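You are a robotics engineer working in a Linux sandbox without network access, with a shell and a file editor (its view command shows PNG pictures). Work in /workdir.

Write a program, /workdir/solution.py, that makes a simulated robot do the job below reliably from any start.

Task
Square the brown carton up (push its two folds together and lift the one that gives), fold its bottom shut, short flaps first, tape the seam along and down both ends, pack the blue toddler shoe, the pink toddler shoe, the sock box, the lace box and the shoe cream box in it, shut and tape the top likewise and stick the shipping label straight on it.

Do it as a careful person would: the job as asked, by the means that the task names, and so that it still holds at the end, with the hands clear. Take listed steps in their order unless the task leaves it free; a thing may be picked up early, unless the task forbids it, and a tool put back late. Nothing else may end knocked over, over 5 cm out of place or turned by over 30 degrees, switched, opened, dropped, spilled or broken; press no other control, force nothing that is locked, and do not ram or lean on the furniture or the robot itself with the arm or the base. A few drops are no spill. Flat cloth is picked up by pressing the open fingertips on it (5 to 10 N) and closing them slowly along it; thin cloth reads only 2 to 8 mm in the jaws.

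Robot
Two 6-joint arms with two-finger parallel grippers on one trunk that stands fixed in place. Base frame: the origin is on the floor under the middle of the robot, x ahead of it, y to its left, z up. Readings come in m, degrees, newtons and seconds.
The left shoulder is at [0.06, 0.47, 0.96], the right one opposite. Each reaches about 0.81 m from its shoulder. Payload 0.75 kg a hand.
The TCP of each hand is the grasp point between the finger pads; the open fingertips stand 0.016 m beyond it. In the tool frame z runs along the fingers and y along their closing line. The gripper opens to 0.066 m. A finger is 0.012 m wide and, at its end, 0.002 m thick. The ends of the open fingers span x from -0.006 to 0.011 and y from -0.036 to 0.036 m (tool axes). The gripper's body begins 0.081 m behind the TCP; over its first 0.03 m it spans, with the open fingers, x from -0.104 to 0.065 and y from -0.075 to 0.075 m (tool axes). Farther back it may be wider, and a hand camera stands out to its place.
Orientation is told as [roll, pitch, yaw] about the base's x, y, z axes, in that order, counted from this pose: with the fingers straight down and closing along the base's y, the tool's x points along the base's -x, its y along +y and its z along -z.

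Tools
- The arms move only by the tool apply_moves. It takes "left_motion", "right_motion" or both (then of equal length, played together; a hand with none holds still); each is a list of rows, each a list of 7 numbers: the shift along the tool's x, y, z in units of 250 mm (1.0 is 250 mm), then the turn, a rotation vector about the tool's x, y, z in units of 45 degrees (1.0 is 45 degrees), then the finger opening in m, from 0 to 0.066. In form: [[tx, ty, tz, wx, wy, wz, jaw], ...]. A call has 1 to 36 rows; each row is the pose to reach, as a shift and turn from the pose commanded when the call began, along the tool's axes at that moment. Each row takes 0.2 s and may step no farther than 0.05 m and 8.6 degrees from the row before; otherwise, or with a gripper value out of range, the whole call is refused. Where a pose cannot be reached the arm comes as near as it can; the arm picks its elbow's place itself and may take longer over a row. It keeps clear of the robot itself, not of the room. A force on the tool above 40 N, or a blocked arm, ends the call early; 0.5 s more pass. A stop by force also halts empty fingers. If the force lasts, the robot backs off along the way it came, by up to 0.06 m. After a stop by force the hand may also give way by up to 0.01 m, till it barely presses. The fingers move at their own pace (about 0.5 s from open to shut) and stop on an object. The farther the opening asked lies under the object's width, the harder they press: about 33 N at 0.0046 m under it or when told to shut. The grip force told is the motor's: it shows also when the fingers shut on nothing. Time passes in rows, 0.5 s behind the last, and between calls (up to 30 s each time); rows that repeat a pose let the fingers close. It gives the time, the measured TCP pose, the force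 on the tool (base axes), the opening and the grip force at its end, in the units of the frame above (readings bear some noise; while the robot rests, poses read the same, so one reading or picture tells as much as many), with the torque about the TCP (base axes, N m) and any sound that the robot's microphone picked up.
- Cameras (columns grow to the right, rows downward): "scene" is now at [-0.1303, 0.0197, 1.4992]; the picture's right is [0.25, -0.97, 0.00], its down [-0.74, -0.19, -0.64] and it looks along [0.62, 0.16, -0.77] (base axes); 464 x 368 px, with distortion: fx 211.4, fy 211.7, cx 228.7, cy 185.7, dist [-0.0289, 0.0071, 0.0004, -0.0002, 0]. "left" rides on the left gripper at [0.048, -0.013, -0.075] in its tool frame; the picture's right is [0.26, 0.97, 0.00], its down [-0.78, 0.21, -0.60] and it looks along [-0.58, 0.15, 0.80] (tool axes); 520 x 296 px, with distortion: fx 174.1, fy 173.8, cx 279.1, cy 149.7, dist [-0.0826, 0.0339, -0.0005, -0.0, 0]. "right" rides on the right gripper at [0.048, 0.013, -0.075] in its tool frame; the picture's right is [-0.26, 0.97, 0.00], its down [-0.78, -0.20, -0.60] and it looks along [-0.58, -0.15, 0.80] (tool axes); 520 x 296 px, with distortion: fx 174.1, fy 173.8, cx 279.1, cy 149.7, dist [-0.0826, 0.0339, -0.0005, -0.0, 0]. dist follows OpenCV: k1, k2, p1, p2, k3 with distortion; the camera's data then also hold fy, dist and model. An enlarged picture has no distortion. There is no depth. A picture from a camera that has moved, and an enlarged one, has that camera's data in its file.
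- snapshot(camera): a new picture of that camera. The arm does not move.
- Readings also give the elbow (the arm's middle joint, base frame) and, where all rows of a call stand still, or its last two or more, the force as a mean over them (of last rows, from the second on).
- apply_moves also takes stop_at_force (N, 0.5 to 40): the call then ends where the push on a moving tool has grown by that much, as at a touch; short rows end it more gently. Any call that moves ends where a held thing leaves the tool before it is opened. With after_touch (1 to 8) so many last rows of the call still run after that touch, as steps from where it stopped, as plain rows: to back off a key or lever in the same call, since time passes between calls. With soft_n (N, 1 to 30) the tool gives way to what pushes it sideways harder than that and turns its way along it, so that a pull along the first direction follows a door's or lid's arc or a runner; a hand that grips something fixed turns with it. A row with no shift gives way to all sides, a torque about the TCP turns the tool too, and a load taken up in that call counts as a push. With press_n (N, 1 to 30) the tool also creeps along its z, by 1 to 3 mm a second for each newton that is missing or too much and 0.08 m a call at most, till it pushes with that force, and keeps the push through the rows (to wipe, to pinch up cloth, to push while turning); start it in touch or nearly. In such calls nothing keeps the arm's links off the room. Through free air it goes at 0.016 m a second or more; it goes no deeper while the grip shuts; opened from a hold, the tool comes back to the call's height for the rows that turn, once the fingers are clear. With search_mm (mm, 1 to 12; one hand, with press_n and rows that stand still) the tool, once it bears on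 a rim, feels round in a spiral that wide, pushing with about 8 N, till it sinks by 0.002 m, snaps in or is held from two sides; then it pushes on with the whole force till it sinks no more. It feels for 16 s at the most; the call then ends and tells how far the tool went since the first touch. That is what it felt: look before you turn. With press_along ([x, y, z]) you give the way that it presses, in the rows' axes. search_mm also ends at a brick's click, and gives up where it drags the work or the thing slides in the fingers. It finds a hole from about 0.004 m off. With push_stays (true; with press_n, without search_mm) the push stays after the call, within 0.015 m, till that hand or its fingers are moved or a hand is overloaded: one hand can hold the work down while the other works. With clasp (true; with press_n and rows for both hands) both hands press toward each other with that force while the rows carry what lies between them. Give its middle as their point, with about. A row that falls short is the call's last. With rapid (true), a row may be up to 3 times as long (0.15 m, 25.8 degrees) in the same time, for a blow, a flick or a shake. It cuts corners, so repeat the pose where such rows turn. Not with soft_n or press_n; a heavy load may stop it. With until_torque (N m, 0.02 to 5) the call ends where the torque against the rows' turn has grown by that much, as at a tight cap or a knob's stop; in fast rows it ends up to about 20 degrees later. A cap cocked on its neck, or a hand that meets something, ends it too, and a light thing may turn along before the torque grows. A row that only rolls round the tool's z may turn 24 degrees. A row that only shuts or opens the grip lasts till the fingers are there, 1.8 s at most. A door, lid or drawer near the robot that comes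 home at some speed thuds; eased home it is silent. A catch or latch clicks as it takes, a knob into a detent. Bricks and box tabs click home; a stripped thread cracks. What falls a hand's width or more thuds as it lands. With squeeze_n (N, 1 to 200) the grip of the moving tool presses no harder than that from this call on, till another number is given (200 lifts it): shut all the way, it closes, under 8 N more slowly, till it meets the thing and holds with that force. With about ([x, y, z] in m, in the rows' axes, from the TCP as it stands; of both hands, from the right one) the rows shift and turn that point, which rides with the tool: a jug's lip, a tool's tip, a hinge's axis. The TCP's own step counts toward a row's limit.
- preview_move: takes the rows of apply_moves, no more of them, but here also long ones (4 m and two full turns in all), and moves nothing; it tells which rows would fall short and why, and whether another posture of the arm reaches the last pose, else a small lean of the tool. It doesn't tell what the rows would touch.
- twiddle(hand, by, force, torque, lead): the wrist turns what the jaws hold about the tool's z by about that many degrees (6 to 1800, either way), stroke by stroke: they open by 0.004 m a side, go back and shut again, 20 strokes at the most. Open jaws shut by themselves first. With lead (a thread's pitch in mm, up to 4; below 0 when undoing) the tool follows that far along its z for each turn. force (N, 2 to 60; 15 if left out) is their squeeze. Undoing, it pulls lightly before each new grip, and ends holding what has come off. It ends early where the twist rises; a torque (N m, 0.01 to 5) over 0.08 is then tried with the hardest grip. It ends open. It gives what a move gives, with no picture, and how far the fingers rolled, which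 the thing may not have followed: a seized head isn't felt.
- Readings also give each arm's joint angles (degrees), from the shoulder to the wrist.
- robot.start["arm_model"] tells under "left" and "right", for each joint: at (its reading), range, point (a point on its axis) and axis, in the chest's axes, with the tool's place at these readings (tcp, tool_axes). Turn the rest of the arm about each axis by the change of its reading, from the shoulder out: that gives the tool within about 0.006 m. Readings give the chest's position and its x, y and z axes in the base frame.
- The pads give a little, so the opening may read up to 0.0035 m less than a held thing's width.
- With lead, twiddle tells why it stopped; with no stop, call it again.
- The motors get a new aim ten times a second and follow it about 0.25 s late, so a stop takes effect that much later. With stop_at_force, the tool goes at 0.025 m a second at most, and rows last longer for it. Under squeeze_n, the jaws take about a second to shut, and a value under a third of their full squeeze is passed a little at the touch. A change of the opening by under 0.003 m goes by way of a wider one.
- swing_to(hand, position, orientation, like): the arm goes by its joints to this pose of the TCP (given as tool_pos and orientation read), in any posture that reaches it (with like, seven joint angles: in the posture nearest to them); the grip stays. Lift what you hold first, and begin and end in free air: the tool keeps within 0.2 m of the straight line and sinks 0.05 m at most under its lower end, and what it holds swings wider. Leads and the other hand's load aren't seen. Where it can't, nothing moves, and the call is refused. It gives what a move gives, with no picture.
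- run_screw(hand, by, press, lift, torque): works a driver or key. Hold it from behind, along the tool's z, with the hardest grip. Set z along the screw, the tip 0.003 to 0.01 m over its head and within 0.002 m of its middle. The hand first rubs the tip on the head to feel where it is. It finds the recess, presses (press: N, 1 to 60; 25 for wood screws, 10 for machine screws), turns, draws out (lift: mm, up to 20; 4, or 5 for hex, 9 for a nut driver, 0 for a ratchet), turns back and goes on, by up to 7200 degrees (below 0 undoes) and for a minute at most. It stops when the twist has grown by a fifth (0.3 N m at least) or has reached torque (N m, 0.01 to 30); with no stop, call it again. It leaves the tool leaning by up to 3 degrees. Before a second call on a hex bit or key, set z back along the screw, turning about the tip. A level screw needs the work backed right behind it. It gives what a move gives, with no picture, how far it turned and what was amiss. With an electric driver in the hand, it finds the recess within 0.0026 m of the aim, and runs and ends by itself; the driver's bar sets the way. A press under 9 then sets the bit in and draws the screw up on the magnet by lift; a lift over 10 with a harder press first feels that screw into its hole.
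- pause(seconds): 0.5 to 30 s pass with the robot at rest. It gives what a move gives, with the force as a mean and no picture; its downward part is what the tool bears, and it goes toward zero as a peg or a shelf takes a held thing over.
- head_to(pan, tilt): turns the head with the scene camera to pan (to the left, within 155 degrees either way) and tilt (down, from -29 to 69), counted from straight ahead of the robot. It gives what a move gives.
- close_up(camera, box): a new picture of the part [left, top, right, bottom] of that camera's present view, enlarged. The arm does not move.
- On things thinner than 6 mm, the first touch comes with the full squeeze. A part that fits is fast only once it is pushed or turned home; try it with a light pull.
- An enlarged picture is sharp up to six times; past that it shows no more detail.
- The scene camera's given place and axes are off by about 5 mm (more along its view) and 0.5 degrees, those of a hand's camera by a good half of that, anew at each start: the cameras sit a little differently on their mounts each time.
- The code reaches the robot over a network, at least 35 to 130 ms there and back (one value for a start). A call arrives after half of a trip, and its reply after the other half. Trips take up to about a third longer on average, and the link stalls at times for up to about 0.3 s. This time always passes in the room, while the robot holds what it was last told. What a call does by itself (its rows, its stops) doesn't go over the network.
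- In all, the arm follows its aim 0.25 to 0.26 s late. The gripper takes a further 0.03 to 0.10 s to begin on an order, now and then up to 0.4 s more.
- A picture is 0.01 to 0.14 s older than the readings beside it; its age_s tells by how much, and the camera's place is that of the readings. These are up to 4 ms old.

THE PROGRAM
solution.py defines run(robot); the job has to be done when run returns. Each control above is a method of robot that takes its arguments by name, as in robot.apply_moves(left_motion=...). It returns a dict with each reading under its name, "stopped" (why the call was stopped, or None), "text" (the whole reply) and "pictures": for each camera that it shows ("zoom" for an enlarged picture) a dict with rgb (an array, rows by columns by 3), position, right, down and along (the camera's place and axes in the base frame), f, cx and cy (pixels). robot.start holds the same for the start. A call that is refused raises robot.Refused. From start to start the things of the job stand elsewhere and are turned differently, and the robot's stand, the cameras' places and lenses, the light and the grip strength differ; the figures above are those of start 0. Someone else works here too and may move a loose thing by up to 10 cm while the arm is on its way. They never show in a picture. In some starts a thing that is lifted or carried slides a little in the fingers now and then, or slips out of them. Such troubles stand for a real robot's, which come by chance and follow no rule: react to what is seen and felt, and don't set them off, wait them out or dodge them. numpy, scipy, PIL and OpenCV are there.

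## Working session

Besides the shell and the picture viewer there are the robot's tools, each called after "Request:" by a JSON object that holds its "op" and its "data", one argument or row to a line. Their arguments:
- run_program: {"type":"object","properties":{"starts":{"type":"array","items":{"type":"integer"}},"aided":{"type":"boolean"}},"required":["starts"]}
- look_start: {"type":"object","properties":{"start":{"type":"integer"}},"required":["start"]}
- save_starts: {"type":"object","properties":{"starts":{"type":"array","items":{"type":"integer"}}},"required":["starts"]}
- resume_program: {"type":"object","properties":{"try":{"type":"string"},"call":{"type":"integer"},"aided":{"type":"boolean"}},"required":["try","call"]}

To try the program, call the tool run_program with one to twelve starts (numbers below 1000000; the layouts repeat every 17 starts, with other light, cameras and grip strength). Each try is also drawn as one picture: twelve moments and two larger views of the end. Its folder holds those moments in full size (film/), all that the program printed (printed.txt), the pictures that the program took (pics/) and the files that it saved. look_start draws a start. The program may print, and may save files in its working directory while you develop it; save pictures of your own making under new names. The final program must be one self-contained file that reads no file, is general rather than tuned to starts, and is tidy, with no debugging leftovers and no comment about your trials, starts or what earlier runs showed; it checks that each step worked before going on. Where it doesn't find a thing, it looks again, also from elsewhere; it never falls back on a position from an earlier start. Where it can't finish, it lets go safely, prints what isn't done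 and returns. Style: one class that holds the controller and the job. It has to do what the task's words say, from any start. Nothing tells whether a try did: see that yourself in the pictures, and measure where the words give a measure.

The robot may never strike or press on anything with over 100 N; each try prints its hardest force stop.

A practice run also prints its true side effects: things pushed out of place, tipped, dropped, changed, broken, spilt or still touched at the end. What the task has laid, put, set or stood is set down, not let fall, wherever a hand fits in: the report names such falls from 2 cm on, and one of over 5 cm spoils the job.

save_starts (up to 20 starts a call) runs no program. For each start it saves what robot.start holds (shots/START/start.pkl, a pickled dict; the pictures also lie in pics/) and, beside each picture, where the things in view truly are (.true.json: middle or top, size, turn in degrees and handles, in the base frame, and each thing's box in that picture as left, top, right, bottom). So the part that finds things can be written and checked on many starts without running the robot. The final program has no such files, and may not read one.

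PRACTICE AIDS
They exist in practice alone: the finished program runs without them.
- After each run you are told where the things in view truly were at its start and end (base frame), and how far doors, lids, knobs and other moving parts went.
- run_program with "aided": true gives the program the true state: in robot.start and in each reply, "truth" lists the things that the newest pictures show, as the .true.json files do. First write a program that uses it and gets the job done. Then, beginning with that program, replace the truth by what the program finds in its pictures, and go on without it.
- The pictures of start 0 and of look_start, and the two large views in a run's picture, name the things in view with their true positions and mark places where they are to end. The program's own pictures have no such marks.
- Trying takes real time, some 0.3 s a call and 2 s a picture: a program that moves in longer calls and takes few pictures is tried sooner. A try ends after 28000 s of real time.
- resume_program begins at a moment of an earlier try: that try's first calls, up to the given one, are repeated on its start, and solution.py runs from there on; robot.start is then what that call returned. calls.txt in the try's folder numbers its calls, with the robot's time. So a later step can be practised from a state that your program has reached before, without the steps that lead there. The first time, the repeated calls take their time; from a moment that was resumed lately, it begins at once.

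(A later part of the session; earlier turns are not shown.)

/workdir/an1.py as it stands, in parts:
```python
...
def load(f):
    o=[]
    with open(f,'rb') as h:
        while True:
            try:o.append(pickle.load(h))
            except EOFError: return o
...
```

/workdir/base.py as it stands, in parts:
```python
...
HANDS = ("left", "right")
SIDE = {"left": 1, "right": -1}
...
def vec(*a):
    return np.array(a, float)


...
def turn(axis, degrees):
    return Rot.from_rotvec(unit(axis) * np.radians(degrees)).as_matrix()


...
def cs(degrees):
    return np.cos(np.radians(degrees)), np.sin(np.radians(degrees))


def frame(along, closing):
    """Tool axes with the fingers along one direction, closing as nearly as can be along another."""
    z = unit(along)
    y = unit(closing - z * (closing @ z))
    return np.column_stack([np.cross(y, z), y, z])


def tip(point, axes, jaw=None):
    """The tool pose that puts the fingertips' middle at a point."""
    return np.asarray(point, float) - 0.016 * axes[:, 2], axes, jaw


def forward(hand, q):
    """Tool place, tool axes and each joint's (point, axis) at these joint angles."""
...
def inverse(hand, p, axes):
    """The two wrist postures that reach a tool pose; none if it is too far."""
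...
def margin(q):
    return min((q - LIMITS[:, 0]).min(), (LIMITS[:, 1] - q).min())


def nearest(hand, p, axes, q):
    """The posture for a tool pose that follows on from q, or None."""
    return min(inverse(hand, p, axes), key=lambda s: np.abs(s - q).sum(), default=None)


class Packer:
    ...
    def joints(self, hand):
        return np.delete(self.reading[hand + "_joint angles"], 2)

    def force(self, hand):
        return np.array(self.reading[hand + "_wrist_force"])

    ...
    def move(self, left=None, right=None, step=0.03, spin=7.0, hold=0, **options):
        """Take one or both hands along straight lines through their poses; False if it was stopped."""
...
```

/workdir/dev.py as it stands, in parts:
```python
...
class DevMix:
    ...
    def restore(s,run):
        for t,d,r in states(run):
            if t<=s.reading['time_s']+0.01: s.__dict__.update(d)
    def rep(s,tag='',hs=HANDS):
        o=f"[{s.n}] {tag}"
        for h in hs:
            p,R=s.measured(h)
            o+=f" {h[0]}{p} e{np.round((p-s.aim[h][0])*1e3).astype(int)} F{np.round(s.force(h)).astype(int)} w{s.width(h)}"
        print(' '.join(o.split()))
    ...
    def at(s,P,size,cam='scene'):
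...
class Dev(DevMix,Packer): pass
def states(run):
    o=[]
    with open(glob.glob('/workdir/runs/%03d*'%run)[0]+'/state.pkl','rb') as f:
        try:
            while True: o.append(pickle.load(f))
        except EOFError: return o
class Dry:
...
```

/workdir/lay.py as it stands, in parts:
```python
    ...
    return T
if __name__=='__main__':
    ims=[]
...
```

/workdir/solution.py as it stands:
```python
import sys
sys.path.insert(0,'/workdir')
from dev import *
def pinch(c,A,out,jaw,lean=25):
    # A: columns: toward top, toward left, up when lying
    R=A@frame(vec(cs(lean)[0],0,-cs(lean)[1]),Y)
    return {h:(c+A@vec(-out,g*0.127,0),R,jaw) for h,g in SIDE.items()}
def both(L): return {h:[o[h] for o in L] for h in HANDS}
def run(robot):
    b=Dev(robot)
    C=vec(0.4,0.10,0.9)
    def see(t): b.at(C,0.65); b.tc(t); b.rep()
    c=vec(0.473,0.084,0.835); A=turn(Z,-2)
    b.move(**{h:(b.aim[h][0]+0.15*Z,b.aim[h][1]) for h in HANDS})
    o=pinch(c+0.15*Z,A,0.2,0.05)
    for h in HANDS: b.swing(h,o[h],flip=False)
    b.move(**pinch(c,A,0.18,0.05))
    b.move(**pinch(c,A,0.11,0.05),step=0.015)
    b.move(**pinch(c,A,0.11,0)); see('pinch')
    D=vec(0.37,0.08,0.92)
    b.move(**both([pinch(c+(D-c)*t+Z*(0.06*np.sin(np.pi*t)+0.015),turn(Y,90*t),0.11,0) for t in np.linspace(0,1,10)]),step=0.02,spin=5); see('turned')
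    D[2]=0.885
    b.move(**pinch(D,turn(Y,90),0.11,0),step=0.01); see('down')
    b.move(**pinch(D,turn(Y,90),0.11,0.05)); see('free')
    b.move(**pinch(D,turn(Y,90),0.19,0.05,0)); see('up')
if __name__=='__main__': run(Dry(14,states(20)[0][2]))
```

View /workdir/pics/a.png

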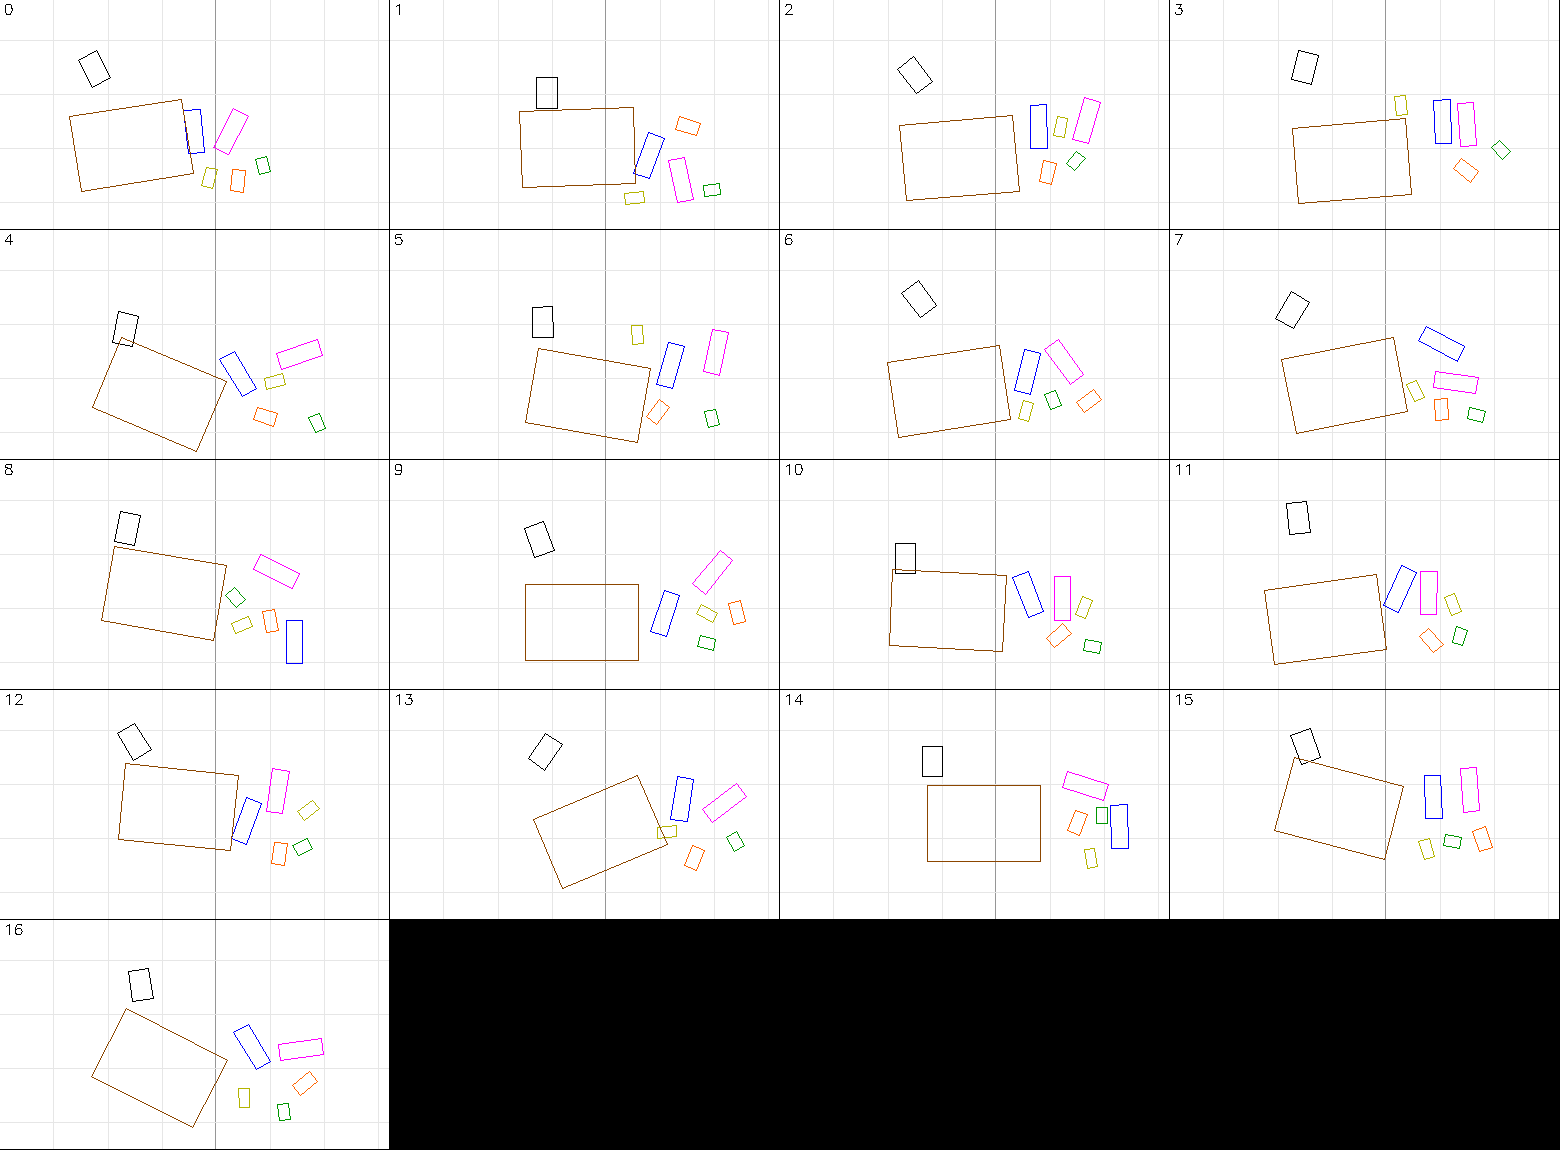

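```bash
cd /workdir; python3 - <<'E'
s=open('solution.py').read()
s=s.replace("lean=25","lean=20").replace("D=vec(0.37,0.08,0.92)","D=vec(0.33,0.08,0.835)").replace("Z*(0.06*np.sin(np.pi*t)+0.015)","Z*(vec(0.088,0.141)@cs(90*t)-0.088+0.02)")
open('solution.py','w').write(s)
E
python3 solution.py | tail -3
```

```text
[16] l[0.33 0.207 0.995] e[0 0 0] F[ 1 0 -1] w0.05 r[ 0.33 -0.047 0.995] e[0 0 0] F[0 1 1] w0.05
[18] up c[0.473 0.084 0.828] yaw-2 ax[ 1.   -0.03 -0.  ] bw=96 lw=84 rbf=2 rw=84
[18] l[0.33 0.207 1.075] e[0 0 0] F[ 1 0 -1] w0.05 r[ 0.33 -0.047 1.075] e[0 0 0] F[0 1 1] w0.05
```

Request:
{"op": "resume_program", "data": {
  "try": "015_start14",
  "call": 39,
  "aided": true
}}

```text
start 14: the program ran to its end; ended at 91 s after 18 calls; force stops 0; side effects: none; picture: runs/021_start14/film.png
truly, at the start (base frame, m): blue toddler shoe middle [0.444, -0.457, 0.781], turned 1.0 degrees; brown carton inside top [0.405, 0.13, 0.828], turned -90.0 degrees; pink toddler shoe middle [0.594, -0.331, 0.781], turned -108.0 degrees; sock box middle [0.459, -0.301, 0.756], turned 68.0 degrees; lace box middle [0.327, -0.352, 0.752], turned -81.0 degrees; shoe cream box middle [0.485, -0.392, 0.757], turned -89.0 degrees; shipping label middle [0.685, 0.235, 0.815], turned -90.0 degrees; brown carton back bottom flap middle [0.356, -0.04, 0.752], turned to 0.0 degrees (shut 90.0, open 0.0); brown carton front bottom flap middle [0.356, 0.13, 0.742], turned to 0.0 degrees (shut 90.0, open 0.0); brown carton right wall middle [0.455, -0.08, 0.745], turned to 2.0 degrees (shut 90.0, open 0.0); brown carton right bottom flap middle [0.36, -0.08, 0.745], turned to -0.0 degrees (shut 90.0, open 0.0); brown carton left bottom flap middle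 [0.36, 0.17, 0.749], turned to 0.0 degrees (shut 90.0, open 0.0); brown carton back wall middle [0.455, -0.04, 0.752], turned to 178.0 degrees (shut 90.0, open 0.0); brown carton left wall middle [0.455, 0.17, 0.749], turned to 2.0 degrees (shut 90.0, open 0.0); brown carton back top flap middle [0.554, -0.04, 0.752], turned to 0.0 degrees (shut 90.0, open 0.0); brown carton front top flap middle [0.554, 0.13, 0.742], turned to 0.0 degrees (shut 90.0, open 0.0)
truly, at the end (base frame, m): brown carton middle [0.256, 0.068, 0.881], turned -93.0 degrees; blue toddler shoe middle [0.444, -0.457, 0.781], turned 1.0 degrees; brown carton inside top [0.342, 0.064, 0.931], turned -93.0 degrees; pink toddler shoe middle [0.594, -0.331, 0.781], turned -108.0 degrees; sock box middle [0.459, -0.301, 0.756], turned 68.0 degrees; lace box middle [0.327, -0.352, 0.752], turned -81.0 degrees; shoe cream box middle [0.485, -0.392, 0.757], turned -89.0 degrees; shipping label middle [0.685, 0.235, 0.815], turned -90.0 degrees; brown carton right bottom flap middle [0.336, -0.071, 0.976], turned to 1.5 degrees (shut 90.0, open 0.0); brown carton left bottom flap middle [0.347, 0.181, 0.976], turned to 1.4 degrees (shut 90.0, open 0.0); brown carton back bottom flap middle [0.427, 0.042, 0.98], turned to 0.0 degrees (shut 90.0, open 0.0); brown carton front bottom flap middle [0.257, 0.068, 0.98], turned to 1.3 degrees (shut 90.0, open 0.0); brown carton right wall middle [0.336, -0.072, 0.881], turned to 83.7 degrees (shut 90.0, open 0.0); brown carton left wall middle [0.348, 0.182, 0.881], turned to 83.7 degrees (shut 90.0, open 0.0); brown carton back wall middle [0.427, 0.042, 0.881], turned to 96.3 degrees (shut 90.0, open 0.0); brown carton right top flap middle [0.335, -0.072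, 0.787], turned to 0.1 degrees (shut 90.0, open 0.0)
truly, parts that move: brown carton back bottom flap turns from 90 (shut) to 0 (open) degrees: 0 at the start, 0 to 0 on the way, 0 at the end; brown carton front bottom flap turns from 90 (shut) to 0 (open) degrees: 0 at the start, 0 to 2.1 on the way, 1.3 at the end; brown carton right wall turns from 90 (shut) to 0 (open) degrees: 2 at the start, 2 to 91.1 on the way, 83.7 at the end; brown carton right bottom flap turns from 90 (shut) to 0 (open) degrees: -0 at the start, -2.9 to 3.5 on the way, 1.5 at the end; brown carton left bottom flap turns from 90 (shut) to 0 (open) degrees: 0 at the start, 0 to 7.6 on the way, 1.4 at the end; brown carton back wall turns from 90 (shut) to 0 (open) degrees: 178 at the start, 88.9 to 178 on the way, 96.3 at the end; brown carton left wall turns from 90 (shut) to 0 (open) degrees: 2 at the start, 2 to 91.1 on the way, 83.7 at the end; brown carton back top flap turns from 90 (shut) to 0 (open) degrees: 0 at the start, 0 to 0 on the way, 0 at the end
[10] pinch c[0.484 0.073 0.831] yaw-7 ax[ 0.99 -0.12  0.04] bw=92 fbf=2 lw=88 rbf=-3 rw=88
[10] l[0.365 0.217 0.831] e[-3 2 -4] F[-1 1 1] w0.0 r[ 0.356 -0.042 0.828] e[-3 -3 -7] F[-1 -3 2] w0.0025
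[12] turned c[0.337 0.071 0.89 ] yaw-3 ax[ 0.03 -0.06 -1.  ] bw=89 fbf=1 lbf=2 lw=91 rw=91
[12] l[0.327 0.21 1.012] e[-3 3 -6] F[-5 4 -1] w0.0 r[ 0.33 -0.049 1.008] e[ 0 -2 -10] F[-6 -8 -3] w0.0025
[14] down c[0.335 0.075 0.882] yaw-3 ax[ 0.02  0.02 -1.  ] bw=89 fbf=1 lbf=6 lw=91 rbf=4 rw=91
[14] l[0.33 0.207 0.994] e[ 0 0 -1] F[0 1 3] w0.0 r[ 0.329 -0.049 0.991] e[-1 -2 -4] F[ 2 2 11] w0.0025
[16] free c[0.336 0.055 0.882] yaw-3 ax[ 0.03  0.02 -1.  ] bw=96 fbf=1 lbf=8 lw=84 rbf=2 rw=84
[16] l[0.331 0.208 0.992] e[ 1 1 -3] F[0 2 2] w0.05 r[ 0.331 -0.048 0.988] e[ 1 -1 -7] F[ 0 -1 1] w0.0498
[18] up c[0.342 0.055 0.881] yaw-3 ax[-0.  0. -1.] bw=96 fbf=1 lbf=1 lw=84 rbf=2 rw=84
[18] l[0.329 0.207 1.06 ] e[ -1 0 -15] F[ 0 0 -3] w0.0504 r[ 0.334 -0.047 1.056] e[ 4 0 -19] F[-1 -1 -2] w0.0496
```

```bash
cd /workdir; python3 mont.py - 3 400 'g:pics/*zoom.png'; tail -1 runs/021*/calls.txt
```

```text
/workdir/runs/021_start14 5 (640, 1200, 3)
57 91.2 s close_up
```

View /workdir/pics/a.png

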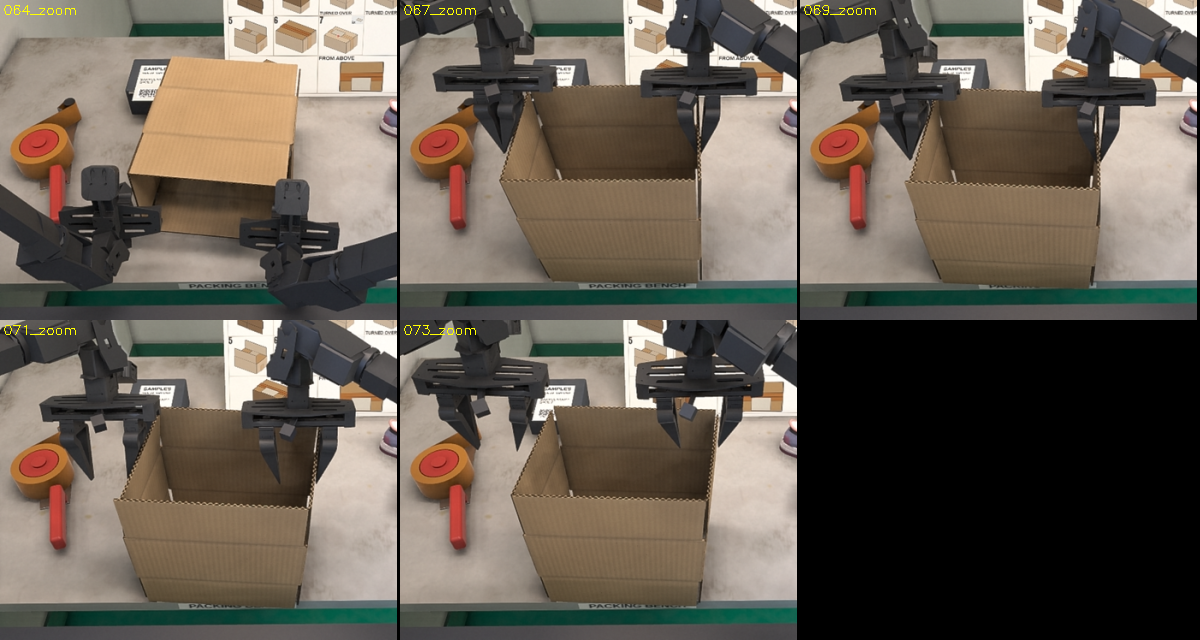

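```bash
cd /workdir
cat >> dev.py <<'E'
def both(L): return {h:[o[h] for o in L] for h in L[0]}
def dry(run,k=-1,start=14): return Dry(start,states(run)[k][2])
E
cat > solution.py <<'E'
import sys
sys.path.insert(0,'/workdir')
from dev import *
def short(c,A,a,r,pitch):
    o={}
    for h,g in SIDE.items():
        R=A@frame(vec(0,-g*cs(pitch)[0],-cs(pitch)[1]),g*X)
        o[h]=tip(c+A@vec(0,g*(0.127-r*cs(a)[1]+0.005*cs(a)[0]),0.052+r*cs(a)[0]+0.012*cs(a)[1]),R,0)
    return o
def run(robot):
    b=Dev(robot); b.restore(21)
    C=vec(0.36,0.06,0.92)
    def see(t,p=1):
        if p: b.at(C,0.6)
        b.tc(t); b.rep()
    c=vec(0.342,0.055,0.881); A=turn(Z,-3)
    b.move(**short(c+0.08*Z,A,-50,0.1,45))
    b.move(**short(c,A,-20,0.065,45)); see('pre')
    for a0,a1 in ((-20,30),(30,60),(60,90)):
        b.move(**both([short(c,A,a,0.055,45+max(a,0)/6) for a in np.linspace(a0,a1,4)[1:]]),step=0.008); see(a1,a1>40)
    b.move(**both([short(c,A,a,0.06,50) for a in (60,30,0,-10)])); see('rel')
    b.move(**both([short(c,A,a,r,45+a/6) for a,r in ((0,0.055),(30,0.055),(60,0.05),(90,0.04),(115,0.035),(140,0.035))]),step=0.008); see('over')
    b.move(**both([short(c,A,a,0.06,60) for a in (90,30,0,-10)])); see('rel')
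if __name__=='__main__': run(dry(21))
E
python3 solution.py | tail -1
```

```text
[32] l[0.346 0.208 0.988] e[ -4 3 -15] F[ 0 0 -3] w0.0 r[ 0.336 -0.097 0.987] e[ 2 -2 -17] F[-1 -1 -2] w0.0
```

Request:
{"op": "resume_program", "data": {
  "try": "021_start14",
  "call": 57,
  "aided": true
}}

```text
start 14: the program ran to its end; ended at 112 s after 15 calls; force stops 0; side effects: none; picture: runs/022_start14/film.png
truly, at the start (base frame, m): blue toddler shoe middle [0.444, -0.457, 0.781], turned 1.0 degrees; brown carton inside top [0.405, 0.13, 0.828], turned -90.0 degrees; pink toddler shoe middle [0.594, -0.331, 0.781], turned -108.0 degrees; sock box middle [0.459, -0.301, 0.756], turned 68.0 degrees; lace box middle [0.327, -0.352, 0.752], turned -81.0 degrees; shoe cream box middle [0.485, -0.392, 0.757], turned -89.0 degrees; shipping label middle [0.685, 0.235, 0.815], turned -90.0 degrees; brown carton back bottom flap middle [0.356, -0.04, 0.752], turned to 0.0 degrees (shut 90.0, open 0.0); brown carton front bottom flap middle [0.356, 0.13, 0.742], turned to 0.0 degrees (shut 90.0, open 0.0); brown carton right wall middle [0.455, -0.08, 0.745], turned to 2.0 degrees (shut 90.0, open 0.0); brown carton right bottom flap middle [0.36, -0.08, 0.745], turned to -0.0 degrees (shut 90.0, open 0.0); brown carton left bottom flap middle [0.36, 0.17, 0.749], turned to 0.0 degrees (shut 90.0, open 0.0); brown carton back wall middle [0.455, -0.04, 0.752], turned to 178.0 degrees (shut 90.0, open 0.0); brown carton left wall middle [0.455, 0.17, 0.749], turned to 2.0 degrees (shut 90.0, open 0.0); brown carton back top flap middle [0.554, -0.04, 0.752], turned to 0.0 degrees (shut 90.0, open 0.0); brown carton front top flap middle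 [0.554, 0.13, 0.742], turned to 0.0 degrees (shut 90.0, open 0.0)
truly, at the end (base frame, m): brown carton middle [0.257, 0.071, 0.881], turned -94.0 degrees; blue toddler shoe middle [0.444, -0.457, 0.781], turned 1.0 degrees; brown carton inside top [0.344, 0.064, 0.931], turned -94.0 degrees; pink toddler shoe middle [0.594, -0.331, 0.781], turned -108.0 degrees; sock box middle [0.459, -0.301, 0.756], turned 68.0 degrees; lace box middle [0.327, -0.352, 0.752], turned -81.0 degrees; shoe cream box middle [0.485, -0.392, 0.757], turned -89.0 degrees; shipping label middle [0.685, 0.235, 0.815], turned -90.0 degrees; brown carton left bottom flap middle [0.349, 0.147, 0.949], turned to 68.4 degrees (shut 90.0, open 0.0); brown carton right bottom flap middle [0.339, -0.024, 0.943], turned to 76.7 degrees (shut 90.0, open 0.0); brown carton right wall middle [0.334, -0.066, 0.881], turned to 87.7 degrees (shut 90.0, open 0.0); brown carton left wall middle [0.354, 0.187, 0.881], turned to 87.7 degrees (shut 90.0, open 0.0); brown carton front bottom flap middle [0.256, 0.071, 0.98], turned to -1.4 degrees (shut 90.0, open 0.0); brown carton back bottom flap middle [0.431, 0.051, 0.98], turned to -1.4 degrees (shut 90.0, open 0.0); brown carton back wall middle [0.43, 0.051, 0.881], turned to 92.3 degrees (shut 90.0, open 0.0); brown carton right top flap middle [0.334, -0.066, 0.787], turned to 0.1 degrees (shut 90.0, open 0.0)
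truly, parts that move: brown carton back bottom flap turns from 90 (shut) to 0 (open) degrees: 0 at the start, -4.4 to 0 on the way, -1.4 at the end; brown carton front bottom flap turns from 90 (shut) to 0 (open) degrees: 0 at the start, -4.3 to 2.1 on the way, -1.4 at the end; brown carton right wall turns from 90 (shut) to 0 (open) degrees: 2 at the start, 2 to 91.1 on the way, 87.7 at the end; brown carton right bottom flap turns from 90 (shut) to 0 (open) degrees: -0 at the start, -2.9 to 147.6 on the way, 76.7 at the end; brown carton left bottom flap turns from 90 (shut) to 0 (open) degrees: 0 at the start, 0 to 132.9 on the way, 68.4 at the end; brown carton back wall turns from 90 (shut) to 0 (open) degrees: 178 at the start, 88.9 to 178 on the way, 92.3 at the end; brown carton left wall turns from 90 (shut) to 0 (open) degrees: 2 at the start, 2 to 91.1 on the way, 87.7 at the end; brown carton back top flap turns from 90 (shut) to 0 (open) degrees: 0 at the start, 0 to 0 on the way, 0 at the end
[21] pre c[0.342 0.055 0.881] yaw-3 ax[-0. -0. -1.] bw=96 fbf=1 lbf=1 lw=84 rbf=2 rw=84
[21] l[0.352 0.223 0.997] e[ 2 3 -4] F[0 0 2] w0.0 r[ 0.336 -0.114 0.996] e[ 2 -4 -5] F[0 0 2] w0.0
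[22] 30 c[0.346 0.056 0.881] yaw-3 ax[-0. -0. -1.] bw=98 lbf=16 lw=82 rbf=15 rw=82
[22] l[0.351 0.179 0.992] e[ 3 10 -6] F[-4 7 2] w0.0 r[ 0.342 -0.071 0.991] e[ 6 -12 -8] F[ -2 -10 2] w0.0
[24] 60 c[0.348 0.057 0.881] yaw-3 ax[-0. -0. -1.] bbf=-4 bw=97 fbf=-4 lbf=45 lw=83 rbf=45 rw=83
[24] l[0.349 0.153 0.982] e[ 2 7 -2] F[-4 6 6] w0.0 r[ 0.347 -0.048 0.98 ] e[ 9 -12 -4] F[ -2 -10 4] w0.0
[26] 90 c[0.346 0.061 0.881] yaw-4 ax[ 0. -0. -1.] bbf=-2 bw=92 fbf=-2 lbf=79 lw=88 rbf=78 rw=88
[26] l[0.35 0.139 0.958] e[ 4 4 -1] F[-2 3 7] w0.0 r[ 0.341 -0.03 0.961] e[ 4 -5 2] F[-3 -6 8] w0.0
[28] rel c[0.344 0.061 0.881] yaw-4 ax[-0. -0. -1.] bbf=-2 bw=92 fbf=-2 lbf=39 lw=88 rbf=39 rw=88
[28] l[0.35 0.206 0.992] e[ 0 -1 -10] F[ 4 -3 -1] w0.0 r[ 0.332 -0.095 0.989] e[ -2 3 -13] F[4 3 0] w0.0
[30] over c[0.343 0.062 0.881] yaw-4 ax[-0. -0. -1.] bbf=-2 bw=92 fbf=-1 lbf=133 lw=88 rbf=148 rw=88
[30] l[0.345 0.156 0.931] e[-2 -6 2] F[ 0 -2 5] w0.0 r[ 0.333 -0.045 0.93 ] e[-4 6 1] F[-2 2 3] w0.0
[32] rel c[0.344 0.061 0.881] yaw-4 ax[ 0. -0. -1.] bbf=-1 bw=92 fbf=-1 lbf=68 lw=88 rbf=77 rw=88
[32] l[0.349 0.202 0.992] e[ -1 -3 -11] F[ 4 -2 0] w0.0 r[ 0.333 -0.093 0.992] e[ -1 2 -12] F[4 4 0] w0.0
```

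```bash
cd /workdir; python3 mont.py - 3 400 'g:pics/*zoom.png'; tail -1 runs/022*/calls.txt
```

```text
/workdir/runs/022_start14 7 (960, 1200, 3)
72 111.5 s close_up
```

View /workdir/pics/a.png

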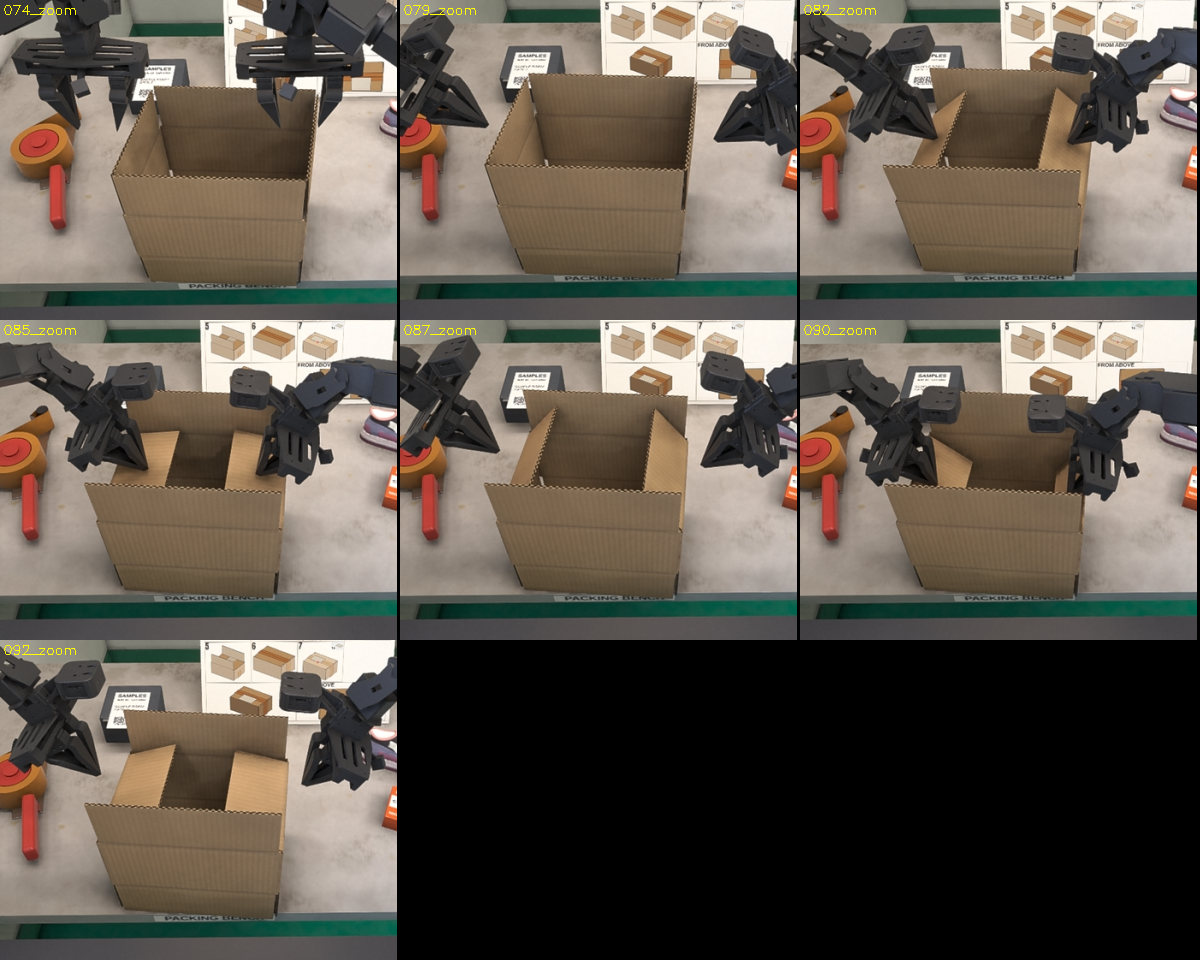

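```bash
cd /workdir
cat > solution.py <<'E'
import sys
sys.path.insert(0,'/workdir')
from dev import *
def run(robot):
    b=Dev(robot); rng=np.random.default_rng(1); D=[]
    for i in range(45):
        o={}
        for h,g in SIDE.items():
            while True:
                az=-g*rng.uniform(0,100); pt=rng.uniform(25,90)
                R=turn(Z,az)@frame(vec(cs(pt)[0],0,-cs(pt)[1]),Y)@turn(Z,rng.uniform(-30,30))
                p=vec(rng.uniform(0.28,0.5),g*rng.uniform(0.12,0.3),rng.uniform(0.92,1.05))
                q=inverse(h,p,R)
                if q and margin(q[0])>15 and q[0][4]>25: break
            o[h]=(p,R)
        q0={h:b.joints(h) for h in HANDS}
        try: ok=b.move(**o)
        except Failure: continue
        if ok: D+=[(h,q0[h],nearest(h,*b.aim[h],b.joints(h)),b.joints(h),b.force(h)) for h in HANDS]
        for k in range(2):
            q0={h:b.joints(h) for h in HANDS}
            try: ok=b.move(**{h:(b.aim[h][0]+rng.normal(size=3)*(0.006,0.015)[k],b.aim[h][1]) for h in HANDS},step=0.01)
            except Failure: continue
            if ok: D+=[(h,q0[h],nearest(h,*b.aim[h],b.joints(h)),b.joints(h),b.force(h)) for h in HANDS]
    pickle.dump(D,open('cal.pkl','wb'))
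E
```

```text
(no output)
```

Request:
{"op": "run_program", "data": {
  "starts": [14,0],
  "aided": true
}}

```text
start 14: the program ran to its end; ended at 213 s after 132 calls; force stops 0; side effects: none; picture: runs/023_start14/film.png
truly, at the start (base frame, m): blue toddler shoe middle [0.444, -0.457, 0.781], turned 1.0 degrees; brown carton inside top [0.405, 0.13, 0.828], turned -90.0 degrees; pink toddler shoe middle [0.594, -0.331, 0.781], turned -108.0 degrees; sock box middle [0.459, -0.301, 0.756], turned 68.0 degrees; lace box middle [0.327, -0.352, 0.752], turned -81.0 degrees; shoe cream box middle [0.485, -0.392, 0.757], turned -89.0 degrees; shipping label middle [0.685, 0.235, 0.815], turned -90.0 degrees; brown carton back bottom flap middle [0.356, -0.04, 0.752], turned to 0.0 degrees (shut 90.0, open 0.0); brown carton front bottom flap middle [0.356, 0.13, 0.742], turned to 0.0 degrees (shut 90.0, open 0.0); brown carton right wall middle [0.455, -0.08, 0.745], turned to 2.0 degrees (shut 90.0, open 0.0); brown carton right bottom flap middle [0.36, -0.08, 0.745], turned to -0.0 degrees (shut 90.0, open 0.0); brown carton left bottom flap middle [0.36, 0.17, 0.749], turned to 0.0 degrees (shut 90.0, open 0.0); brown carton back wall middle [0.455, -0.04, 0.752], turned to 178.0 degrees (shut 90.0, open 0.0); brown carton left wall middle [0.455, 0.17, 0.749], turned to 2.0 degrees (shut 90.0, open 0.0); brown carton back top flap middle [0.554, -0.04, 0.752], turned to 0.0 degrees (shut 90.0, open 0.0); brown carton front top flap middle [0.554, 0.13, 0.742], turned to 0.0 degrees (shut 90.0, open 0.0)
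truly, at the end (base frame, m): blue toddler shoe middle [0.444, -0.457, 0.781], turned 1.0 degrees; brown carton inside top [0.405, 0.13, 0.828], turned -90.0 degrees; pink toddler shoe middle [0.594, -0.331, 0.781], turned -108.0 degrees; sock box middle [0.459, -0.301, 0.756], turned 68.0 degrees; lace box middle [0.327, -0.352, 0.752], turned -81.0 degrees; shoe cream box middle [0.485, -0.392, 0.757], turned -89.0 degrees; shipping label middle [0.685, 0.235, 0.815], turned -90.0 degrees; brown carton left bottom flap middle [0.36, 0.17, 0.749], turned to 0.0 degrees (shut 90.0, open 0.0); brown carton front bottom flap middle [0.356, 0.13, 0.742], turned to 0.0 degrees (shut 90.0, open 0.0); brown carton back bottom flap middle [0.356, -0.04, 0.752], turned to 0.0 degrees (shut 90.0, open 0.0); brown carton left wall middle [0.455, 0.17, 0.749], turned to 2.0 degrees (shut 90.0, open 0.0); brown carton back wall middle [0.455, -0.04, 0.752], turned to 178.0 degrees (shut 90.0, open 0.0); red tape gun middle [0.474, 0.409, 0.769], turned 10.0 degrees; brown carton back top flap middle [0.554, -0.04, 0.752], turned to 0.0 degrees (shut 90.0, open 0.0); brown carton left top flap middle [0.55, 0.17, 0.749], turned to 0.0 degrees (shut 90.0, open 0.0); brown carton front top flap middle [0.554, 0.13, 0.742], turned to 0.0 degrees (shut 90.0, open 0.0)
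truly, parts that move: brown carton back bottom flap turns from 90 (shut) to 0 (open) degrees: 0 at the start, 0 to 0 on the way, 0 at the end; brown carton front bottom flap turns from 90 (shut) to 0 (open) degrees: 0 at the start, 0 to 0 on the way, 0 at the end; brown carton right wall turns from 90 (shut) to 0 (open) degrees: 2 at the start, 2 to 2 on the way, 2 at the end; brown carton right bottom flap turns from 90 (shut) to 0 (open) degrees: -0 at the start, -0 to -0 on the way, -0 at the end; brown carton left bottom flap turns from 90 (shut) to 0 (open) degrees: 0 at the start, 0 to 0 on the way, 0 at the end; brown carton back wall turns from 90 (shut) to 0 (open) degrees: 178 at the start, 178 to 178 on the way, 178 at the end; brown carton left wall turns from 90 (shut) to 0 (open) degrees: 2 at the start, 2 to 2 on the way, 2 at the end; brown carton back top flap turns from 90 (shut) to 0 (open) degrees: 0 at the start, 0 to 0 on the way, 0 at the end

start 0: the program ran to its end; ended at 204 s after 132 calls; force stops 0; side effects: none; picture: runs/023_start0/film.png
truly, at the start (base frame, m): blue toddler shoe middle [0.463, 0.081, 0.781], turned 6.0 degrees; brown carton inside top [0.348, 0.396, 0.828], turned -81.0 degrees; pink toddler shoe middle [0.462, -0.056, 0.781], turned 153.0 degrees; sock box middle [0.281, -0.082, 0.756], turned -96.0 degrees; lace box middle [0.292, 0.024, 0.752], turned -105.0 degrees; shoe cream box middle [0.337, -0.174, 0.757], turned -76.0 degrees; shipping label middle [0.694, 0.45, 0.815], turned -61.0 degrees; brown carton left bottom flap middle [0.298, 0.429, 0.749], turned to 0.0 degrees (shut 90.0, open 0.0); brown carton front bottom flap middle [0.3, 0.389, 0.742], turned to 0.0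 degrees (shut 90.0, open 0.0); brown carton left wall middle [0.391, 0.443, 0.749], turned to 2.0 degrees (shut 90.0, open 0.0); brown carton left top flap middle [0.485, 0.458, 0.749], turned to 0.0 degrees (shut 90.0, open 0.0); brown carton back bottom flap middle [0.325, 0.221, 0.752], turned to 0.0 degrees (shut 90.0, open 0.0); brown carton front top flap middle [0.495, 0.419, 0.742], turned to 0.0 degrees (shut 90.0, open 0.0); brown carton back wall middle [0.423, 0.236, 0.752], turned to 178.0 degrees (shut 90.0, open 0.0); brown carton back top flap middle [0.521, 0.251, 0.752], turned to 0.0 degrees (shut 90.0, open 0.0)
truly, at the end (base frame, m): blue toddler shoe middle [0.463, 0.081, 0.781], turned 6.0 degrees; brown carton inside top [0.348, 0.396, 0.828], turned -81.0 degrees; pink toddler shoe middle [0.462, -0.056, 0.781], turned 153.0 degrees; sock box middle [0.281, -0.082, 0.756], turned -96.0 degrees; lace box middle [0.292, 0.024, 0.752], turned -105.0 degrees; shoe cream box middle [0.337, -0.174, 0.757], turned -76.0 degrees; shipping label middle [0.694, 0.45, 0.815], turned -61.0 degrees; brown carton back bottom flap middle [0.325, 0.221, 0.752], turned to 0.0 degrees (shut 90.0, open 0.0); brown carton right bottom flap middle [0.335, 0.182, 0.745], turned to -0.0 degrees (shut 90.0, open 0.0); brown carton back wall middle [0.423, 0.236, 0.752], turned to 178.0 degrees (shut 90.0, open 0.0); brown carton front bottom flap middle [0.3, 0.389, 0.742], turned to 0.0 degrees (shut 90.0, open 0.0); brown carton left bottom flap middle [0.298, 0.429, 0.749], turned to 0.0 degrees (shut 90.0, open 0.0); brown carton back top flap middle [0.521, 0.251, 0.752], turned to 0.0 degrees (shut 90.0, open 0.0); brown carton left wall middle [0.391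, 0.443, 0.749], turned to 2.0 degrees (shut 90.0, open 0.0); brown carton front top flap middle [0.495, 0.419, 0.742], turned to 0.0 degrees (shut 90.0, open 0.0); brown carton left top flap middle [0.485, 0.458, 0.749], turned to 0.0 degrees (shut 90.0, open 0.0)
truly, parts that move: brown carton left bottom flap turns from 90 (shut) to 0 (open) degrees: 0 at the start, 0 to 0 on the way, 0 at the end; brown carton front bottom flap turns from 90 (shut) to 0 (open) degrees: 0 at the start, 0 to 0 on the way, 0 at the end; brown carton left wall turns from 90 (shut) to 0 (open) degrees: 2 at the start, 2 to 2 on the way, 2 at the end; brown carton left top flap turns from 90 (shut) to 0 (open) degrees: 0 at the start, 0 to 0 on the way, 0 at the end; brown carton back bottom flap turns from 90 (shut) to 0 (open) degrees: 0 at the start, 0 to 0 on the way, 0 at the end; brown carton front top flap turns from 90 (shut) to 0 (open) degrees: 0 at the start, 0 to 0 on the way, 0 at the end; brown carton back wall turns from 90 (shut) to 0 (open) degrees: 178 at the start, 178 to 178 on the way, 178 at the end; brown carton back top flap turns from 90 (shut) to 0 (open) degrees: 0 at the start, 0 to 0 on the way, 0 at the end
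```

```bash
cd /workdir; cat > an3.py <<'E'
from dev import *
for s in (14,0):
  D=pickle.load(open(f'runs/023_start{s}/cal.pkl','rb'))
  for h in HANDS:
    d=[x for x in D if x[0]==h]; q0,qc,q=[np.array([x[k] for x in d]) for k in (1,2,3)]
    G=[]
    for a in q:
        p,R,J=forward(h,a); cm=p-0.12*R[:,2]
        G.append([np.cross(ax,cm-pt)@-Z for pt,ax in J])
    G=np.array(G); o=''
    for j in range(6):
        m=np.abs(q-q0)[:,j]>0.45; e=(q-qc)[m,j]; sg=np.sign(q-q0)[m,j]; g=G[m,j]
        A=np.c_[sg,g,sg*np.abs(g)] if j in(1,2) else np.c_[sg,g] if j in (3,4) else np.c_[sg]
        c=np.linalg.lstsq(A,e,rcond=None)[0]; o+=f' j{j}{np.round(c,2)}~{np.std(A@c-e):.2f}'
    print(s,h[0],' '.join(o.split()))
j=1
print(np.c_[(q-q0)[:,:3],(q-qc)[:,:3],G[:,1:3]][:15].round(2))
E
python3 an3.py
```

```text
14 l j0[-0.34]~0.21 j1[-0.06 0.03 -1.03]~0.39 j2[-0. 1.46 -1.67]~0.40 j3[ -0.38 -17.27]~0.55 j4[-0.08 -4.73]~0.30 j5[-0.42]~0.53
14 r j0[-0.32]~0.16 j1[ 0.26 0.4 -1.79]~0.33 j2[-0.95 0.33 1.7 ]~0.43 j3[-0.17 1.48]~0.43 j4[-0.16 0.93]~0.26 j5[-0.33]~0.37
0 l j0[-0.33]~0.17 j1[ 0.22 1.01 -1.75]~0.36 j2[-1.07 0.3 1.88]~0.40 j3[-0.03 8.96]~0.40 j4[-0.15 3.96]~0.29 j5[-0.32]~0.30
0 r j0[-0.29]~0.20 j1[ 0.25 1.15 -1.86]~0.34 j2[-0.32 1.15 -0.24]~0.36 j3[ 0.04 20.3 ]~0.57 j4[-0.12 1.76]~0.34 j5[-0.32]~0.31
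[[ 39.3  -22.4   39.4    0.19  -0.25   0.3    0.25   0.3 ]
 [  0.     1.     0.     0.48  -0.08   0.63   0.26   0.3 ]
 [  4.3    0.    -2.8    0.08   0.19   0.71   0.26   0.31]
 [ -6.7   13.7  -11.1    0.61  -0.06   0.47   0.36   0.33]
 [  0.     0.8    0.     0.56  -0.06  -0.18   0.37   0.33]
 [  0.     0.     0.1    0.21   0.14  -0.19   0.36   0.33]
 [ 18.1   26.7  -40.4   -0.07  -0.13   1.24   0.49   0.32]
 [  0.3    1.3   -1.7   -0.16   0.17   0.71   0.5    0.32]
 [  0.     3.2   -0.4    0.46   0.23   0.6    0.51   0.32]
 [ -2.9  -19.9   26.2    0.77   1.3   -0.29   0.4    0.31]
 [ -0.6    0.3   -0.1    0.54  -0.     0.66   0.41   0.31]
 [  0.5    0.1    1.2   -0.16   1.17  -0.13   0.4    0.31]
 [  3.5   -1.5   -0.6   -0.16   0.83   0.51   0.38   0.3 ]
 [  0.    -0.6    0.9   -0.31   1.15  -0.19   0.38   0.3 ]
 [ -0.4   -1.6    3.1    0.58   1.06   0.04   0.37   0.29]]
```

```bash
cd /workdir; cat > an3.py <<'E'
from dev import *
for s in (14,0):
  D=pickle.load(open(f'runs/023_start{s}/cal.pkl','rb'))
  for h in HANDS:
    d=[x for x in D if x[0]==h]; q0,qc,q=[np.array([x[k] for x in d]) for k in (1,2,3)]
    G=[]
    for a in q:
        p,R,J=forward(h,a); cm=p-0.12*R[:,2]
        G.append([np.cross(ax,cm-pt)@-Z for pt,ax in J])
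    G=np.array(G); P=[forward(h,a)[:2] for a in qc]
    def res(x,pr=0):
        M=Rot.from_rotvec(x[3:]).as_matrix(); qq=np.array([nearest(h,M@p+x[:3],M@R,a) if inverse(h,M@p+x[:3],M@R) else a for (p,R),a in zip(P,qc)]); o='';r=[]
        for j in range(6):
            m=np.abs(q-q0)[:,j]>0.45; e=(q-qq)[m,j]; sg=np.sign(q-q0)[m,j]; g=G[m,j]
            A=np.c_[sg,g,sg*np.abs(g)] if j in(1,) else np.c_[sg,g] if j in (2,3,4) else np.c_[sg]
            c=np.linalg.lstsq(A,e,rcond=None)[0]; o+=f' j{j}{np.round(c,2)}~{np.std(A@c-e):.2f}'; r.append(A@c-e)
        if pr: print(s,h[0],' '.join(o.split()))
        return np.concatenate(r)
    x=least_squares(res,np.zeros(6),loss='soft_l1',f_scale=0.1).x; res(x,1)
E
python3 an3.py
```

```text
14 l j0[-0.35]~0.19 j1[-0.05 1.89 -1.14]~0.35 j2[-0.52 2.14]~0.40 j3[-0.2 6.44]~0.33 j4[-0.1 5.4]~0.23 j5[-0.39]~0.37
14 r j0[-0.34]~0.14 j1[ 0.21 2.19 -1.77]~0.30 j2[-0.45 1.71]~0.40 j3[-0.22 10.34]~0.27 j4[-0.16 2.59]~0.24 j5[-0.41]~0.29
0 l j0[-0.35]~0.17 j1[ 0.3 2.16 -2.06]~0.32 j2[-0.52 2.01]~0.38 j3[-0.19 8.83]~0.29 j4[-0.16 4.5 ]~0.23 j5[-0.37]~0.28
0 r j0[-0.31]~0.15 j1[ 0.26 1.34 -1.89]~0.34 j2[-0.39 1.7 ]~0.35 j3[-0.13 6.02]~0.25 j4[-0.13 1.04]~0.24 j5[-0.37]~0.29
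```

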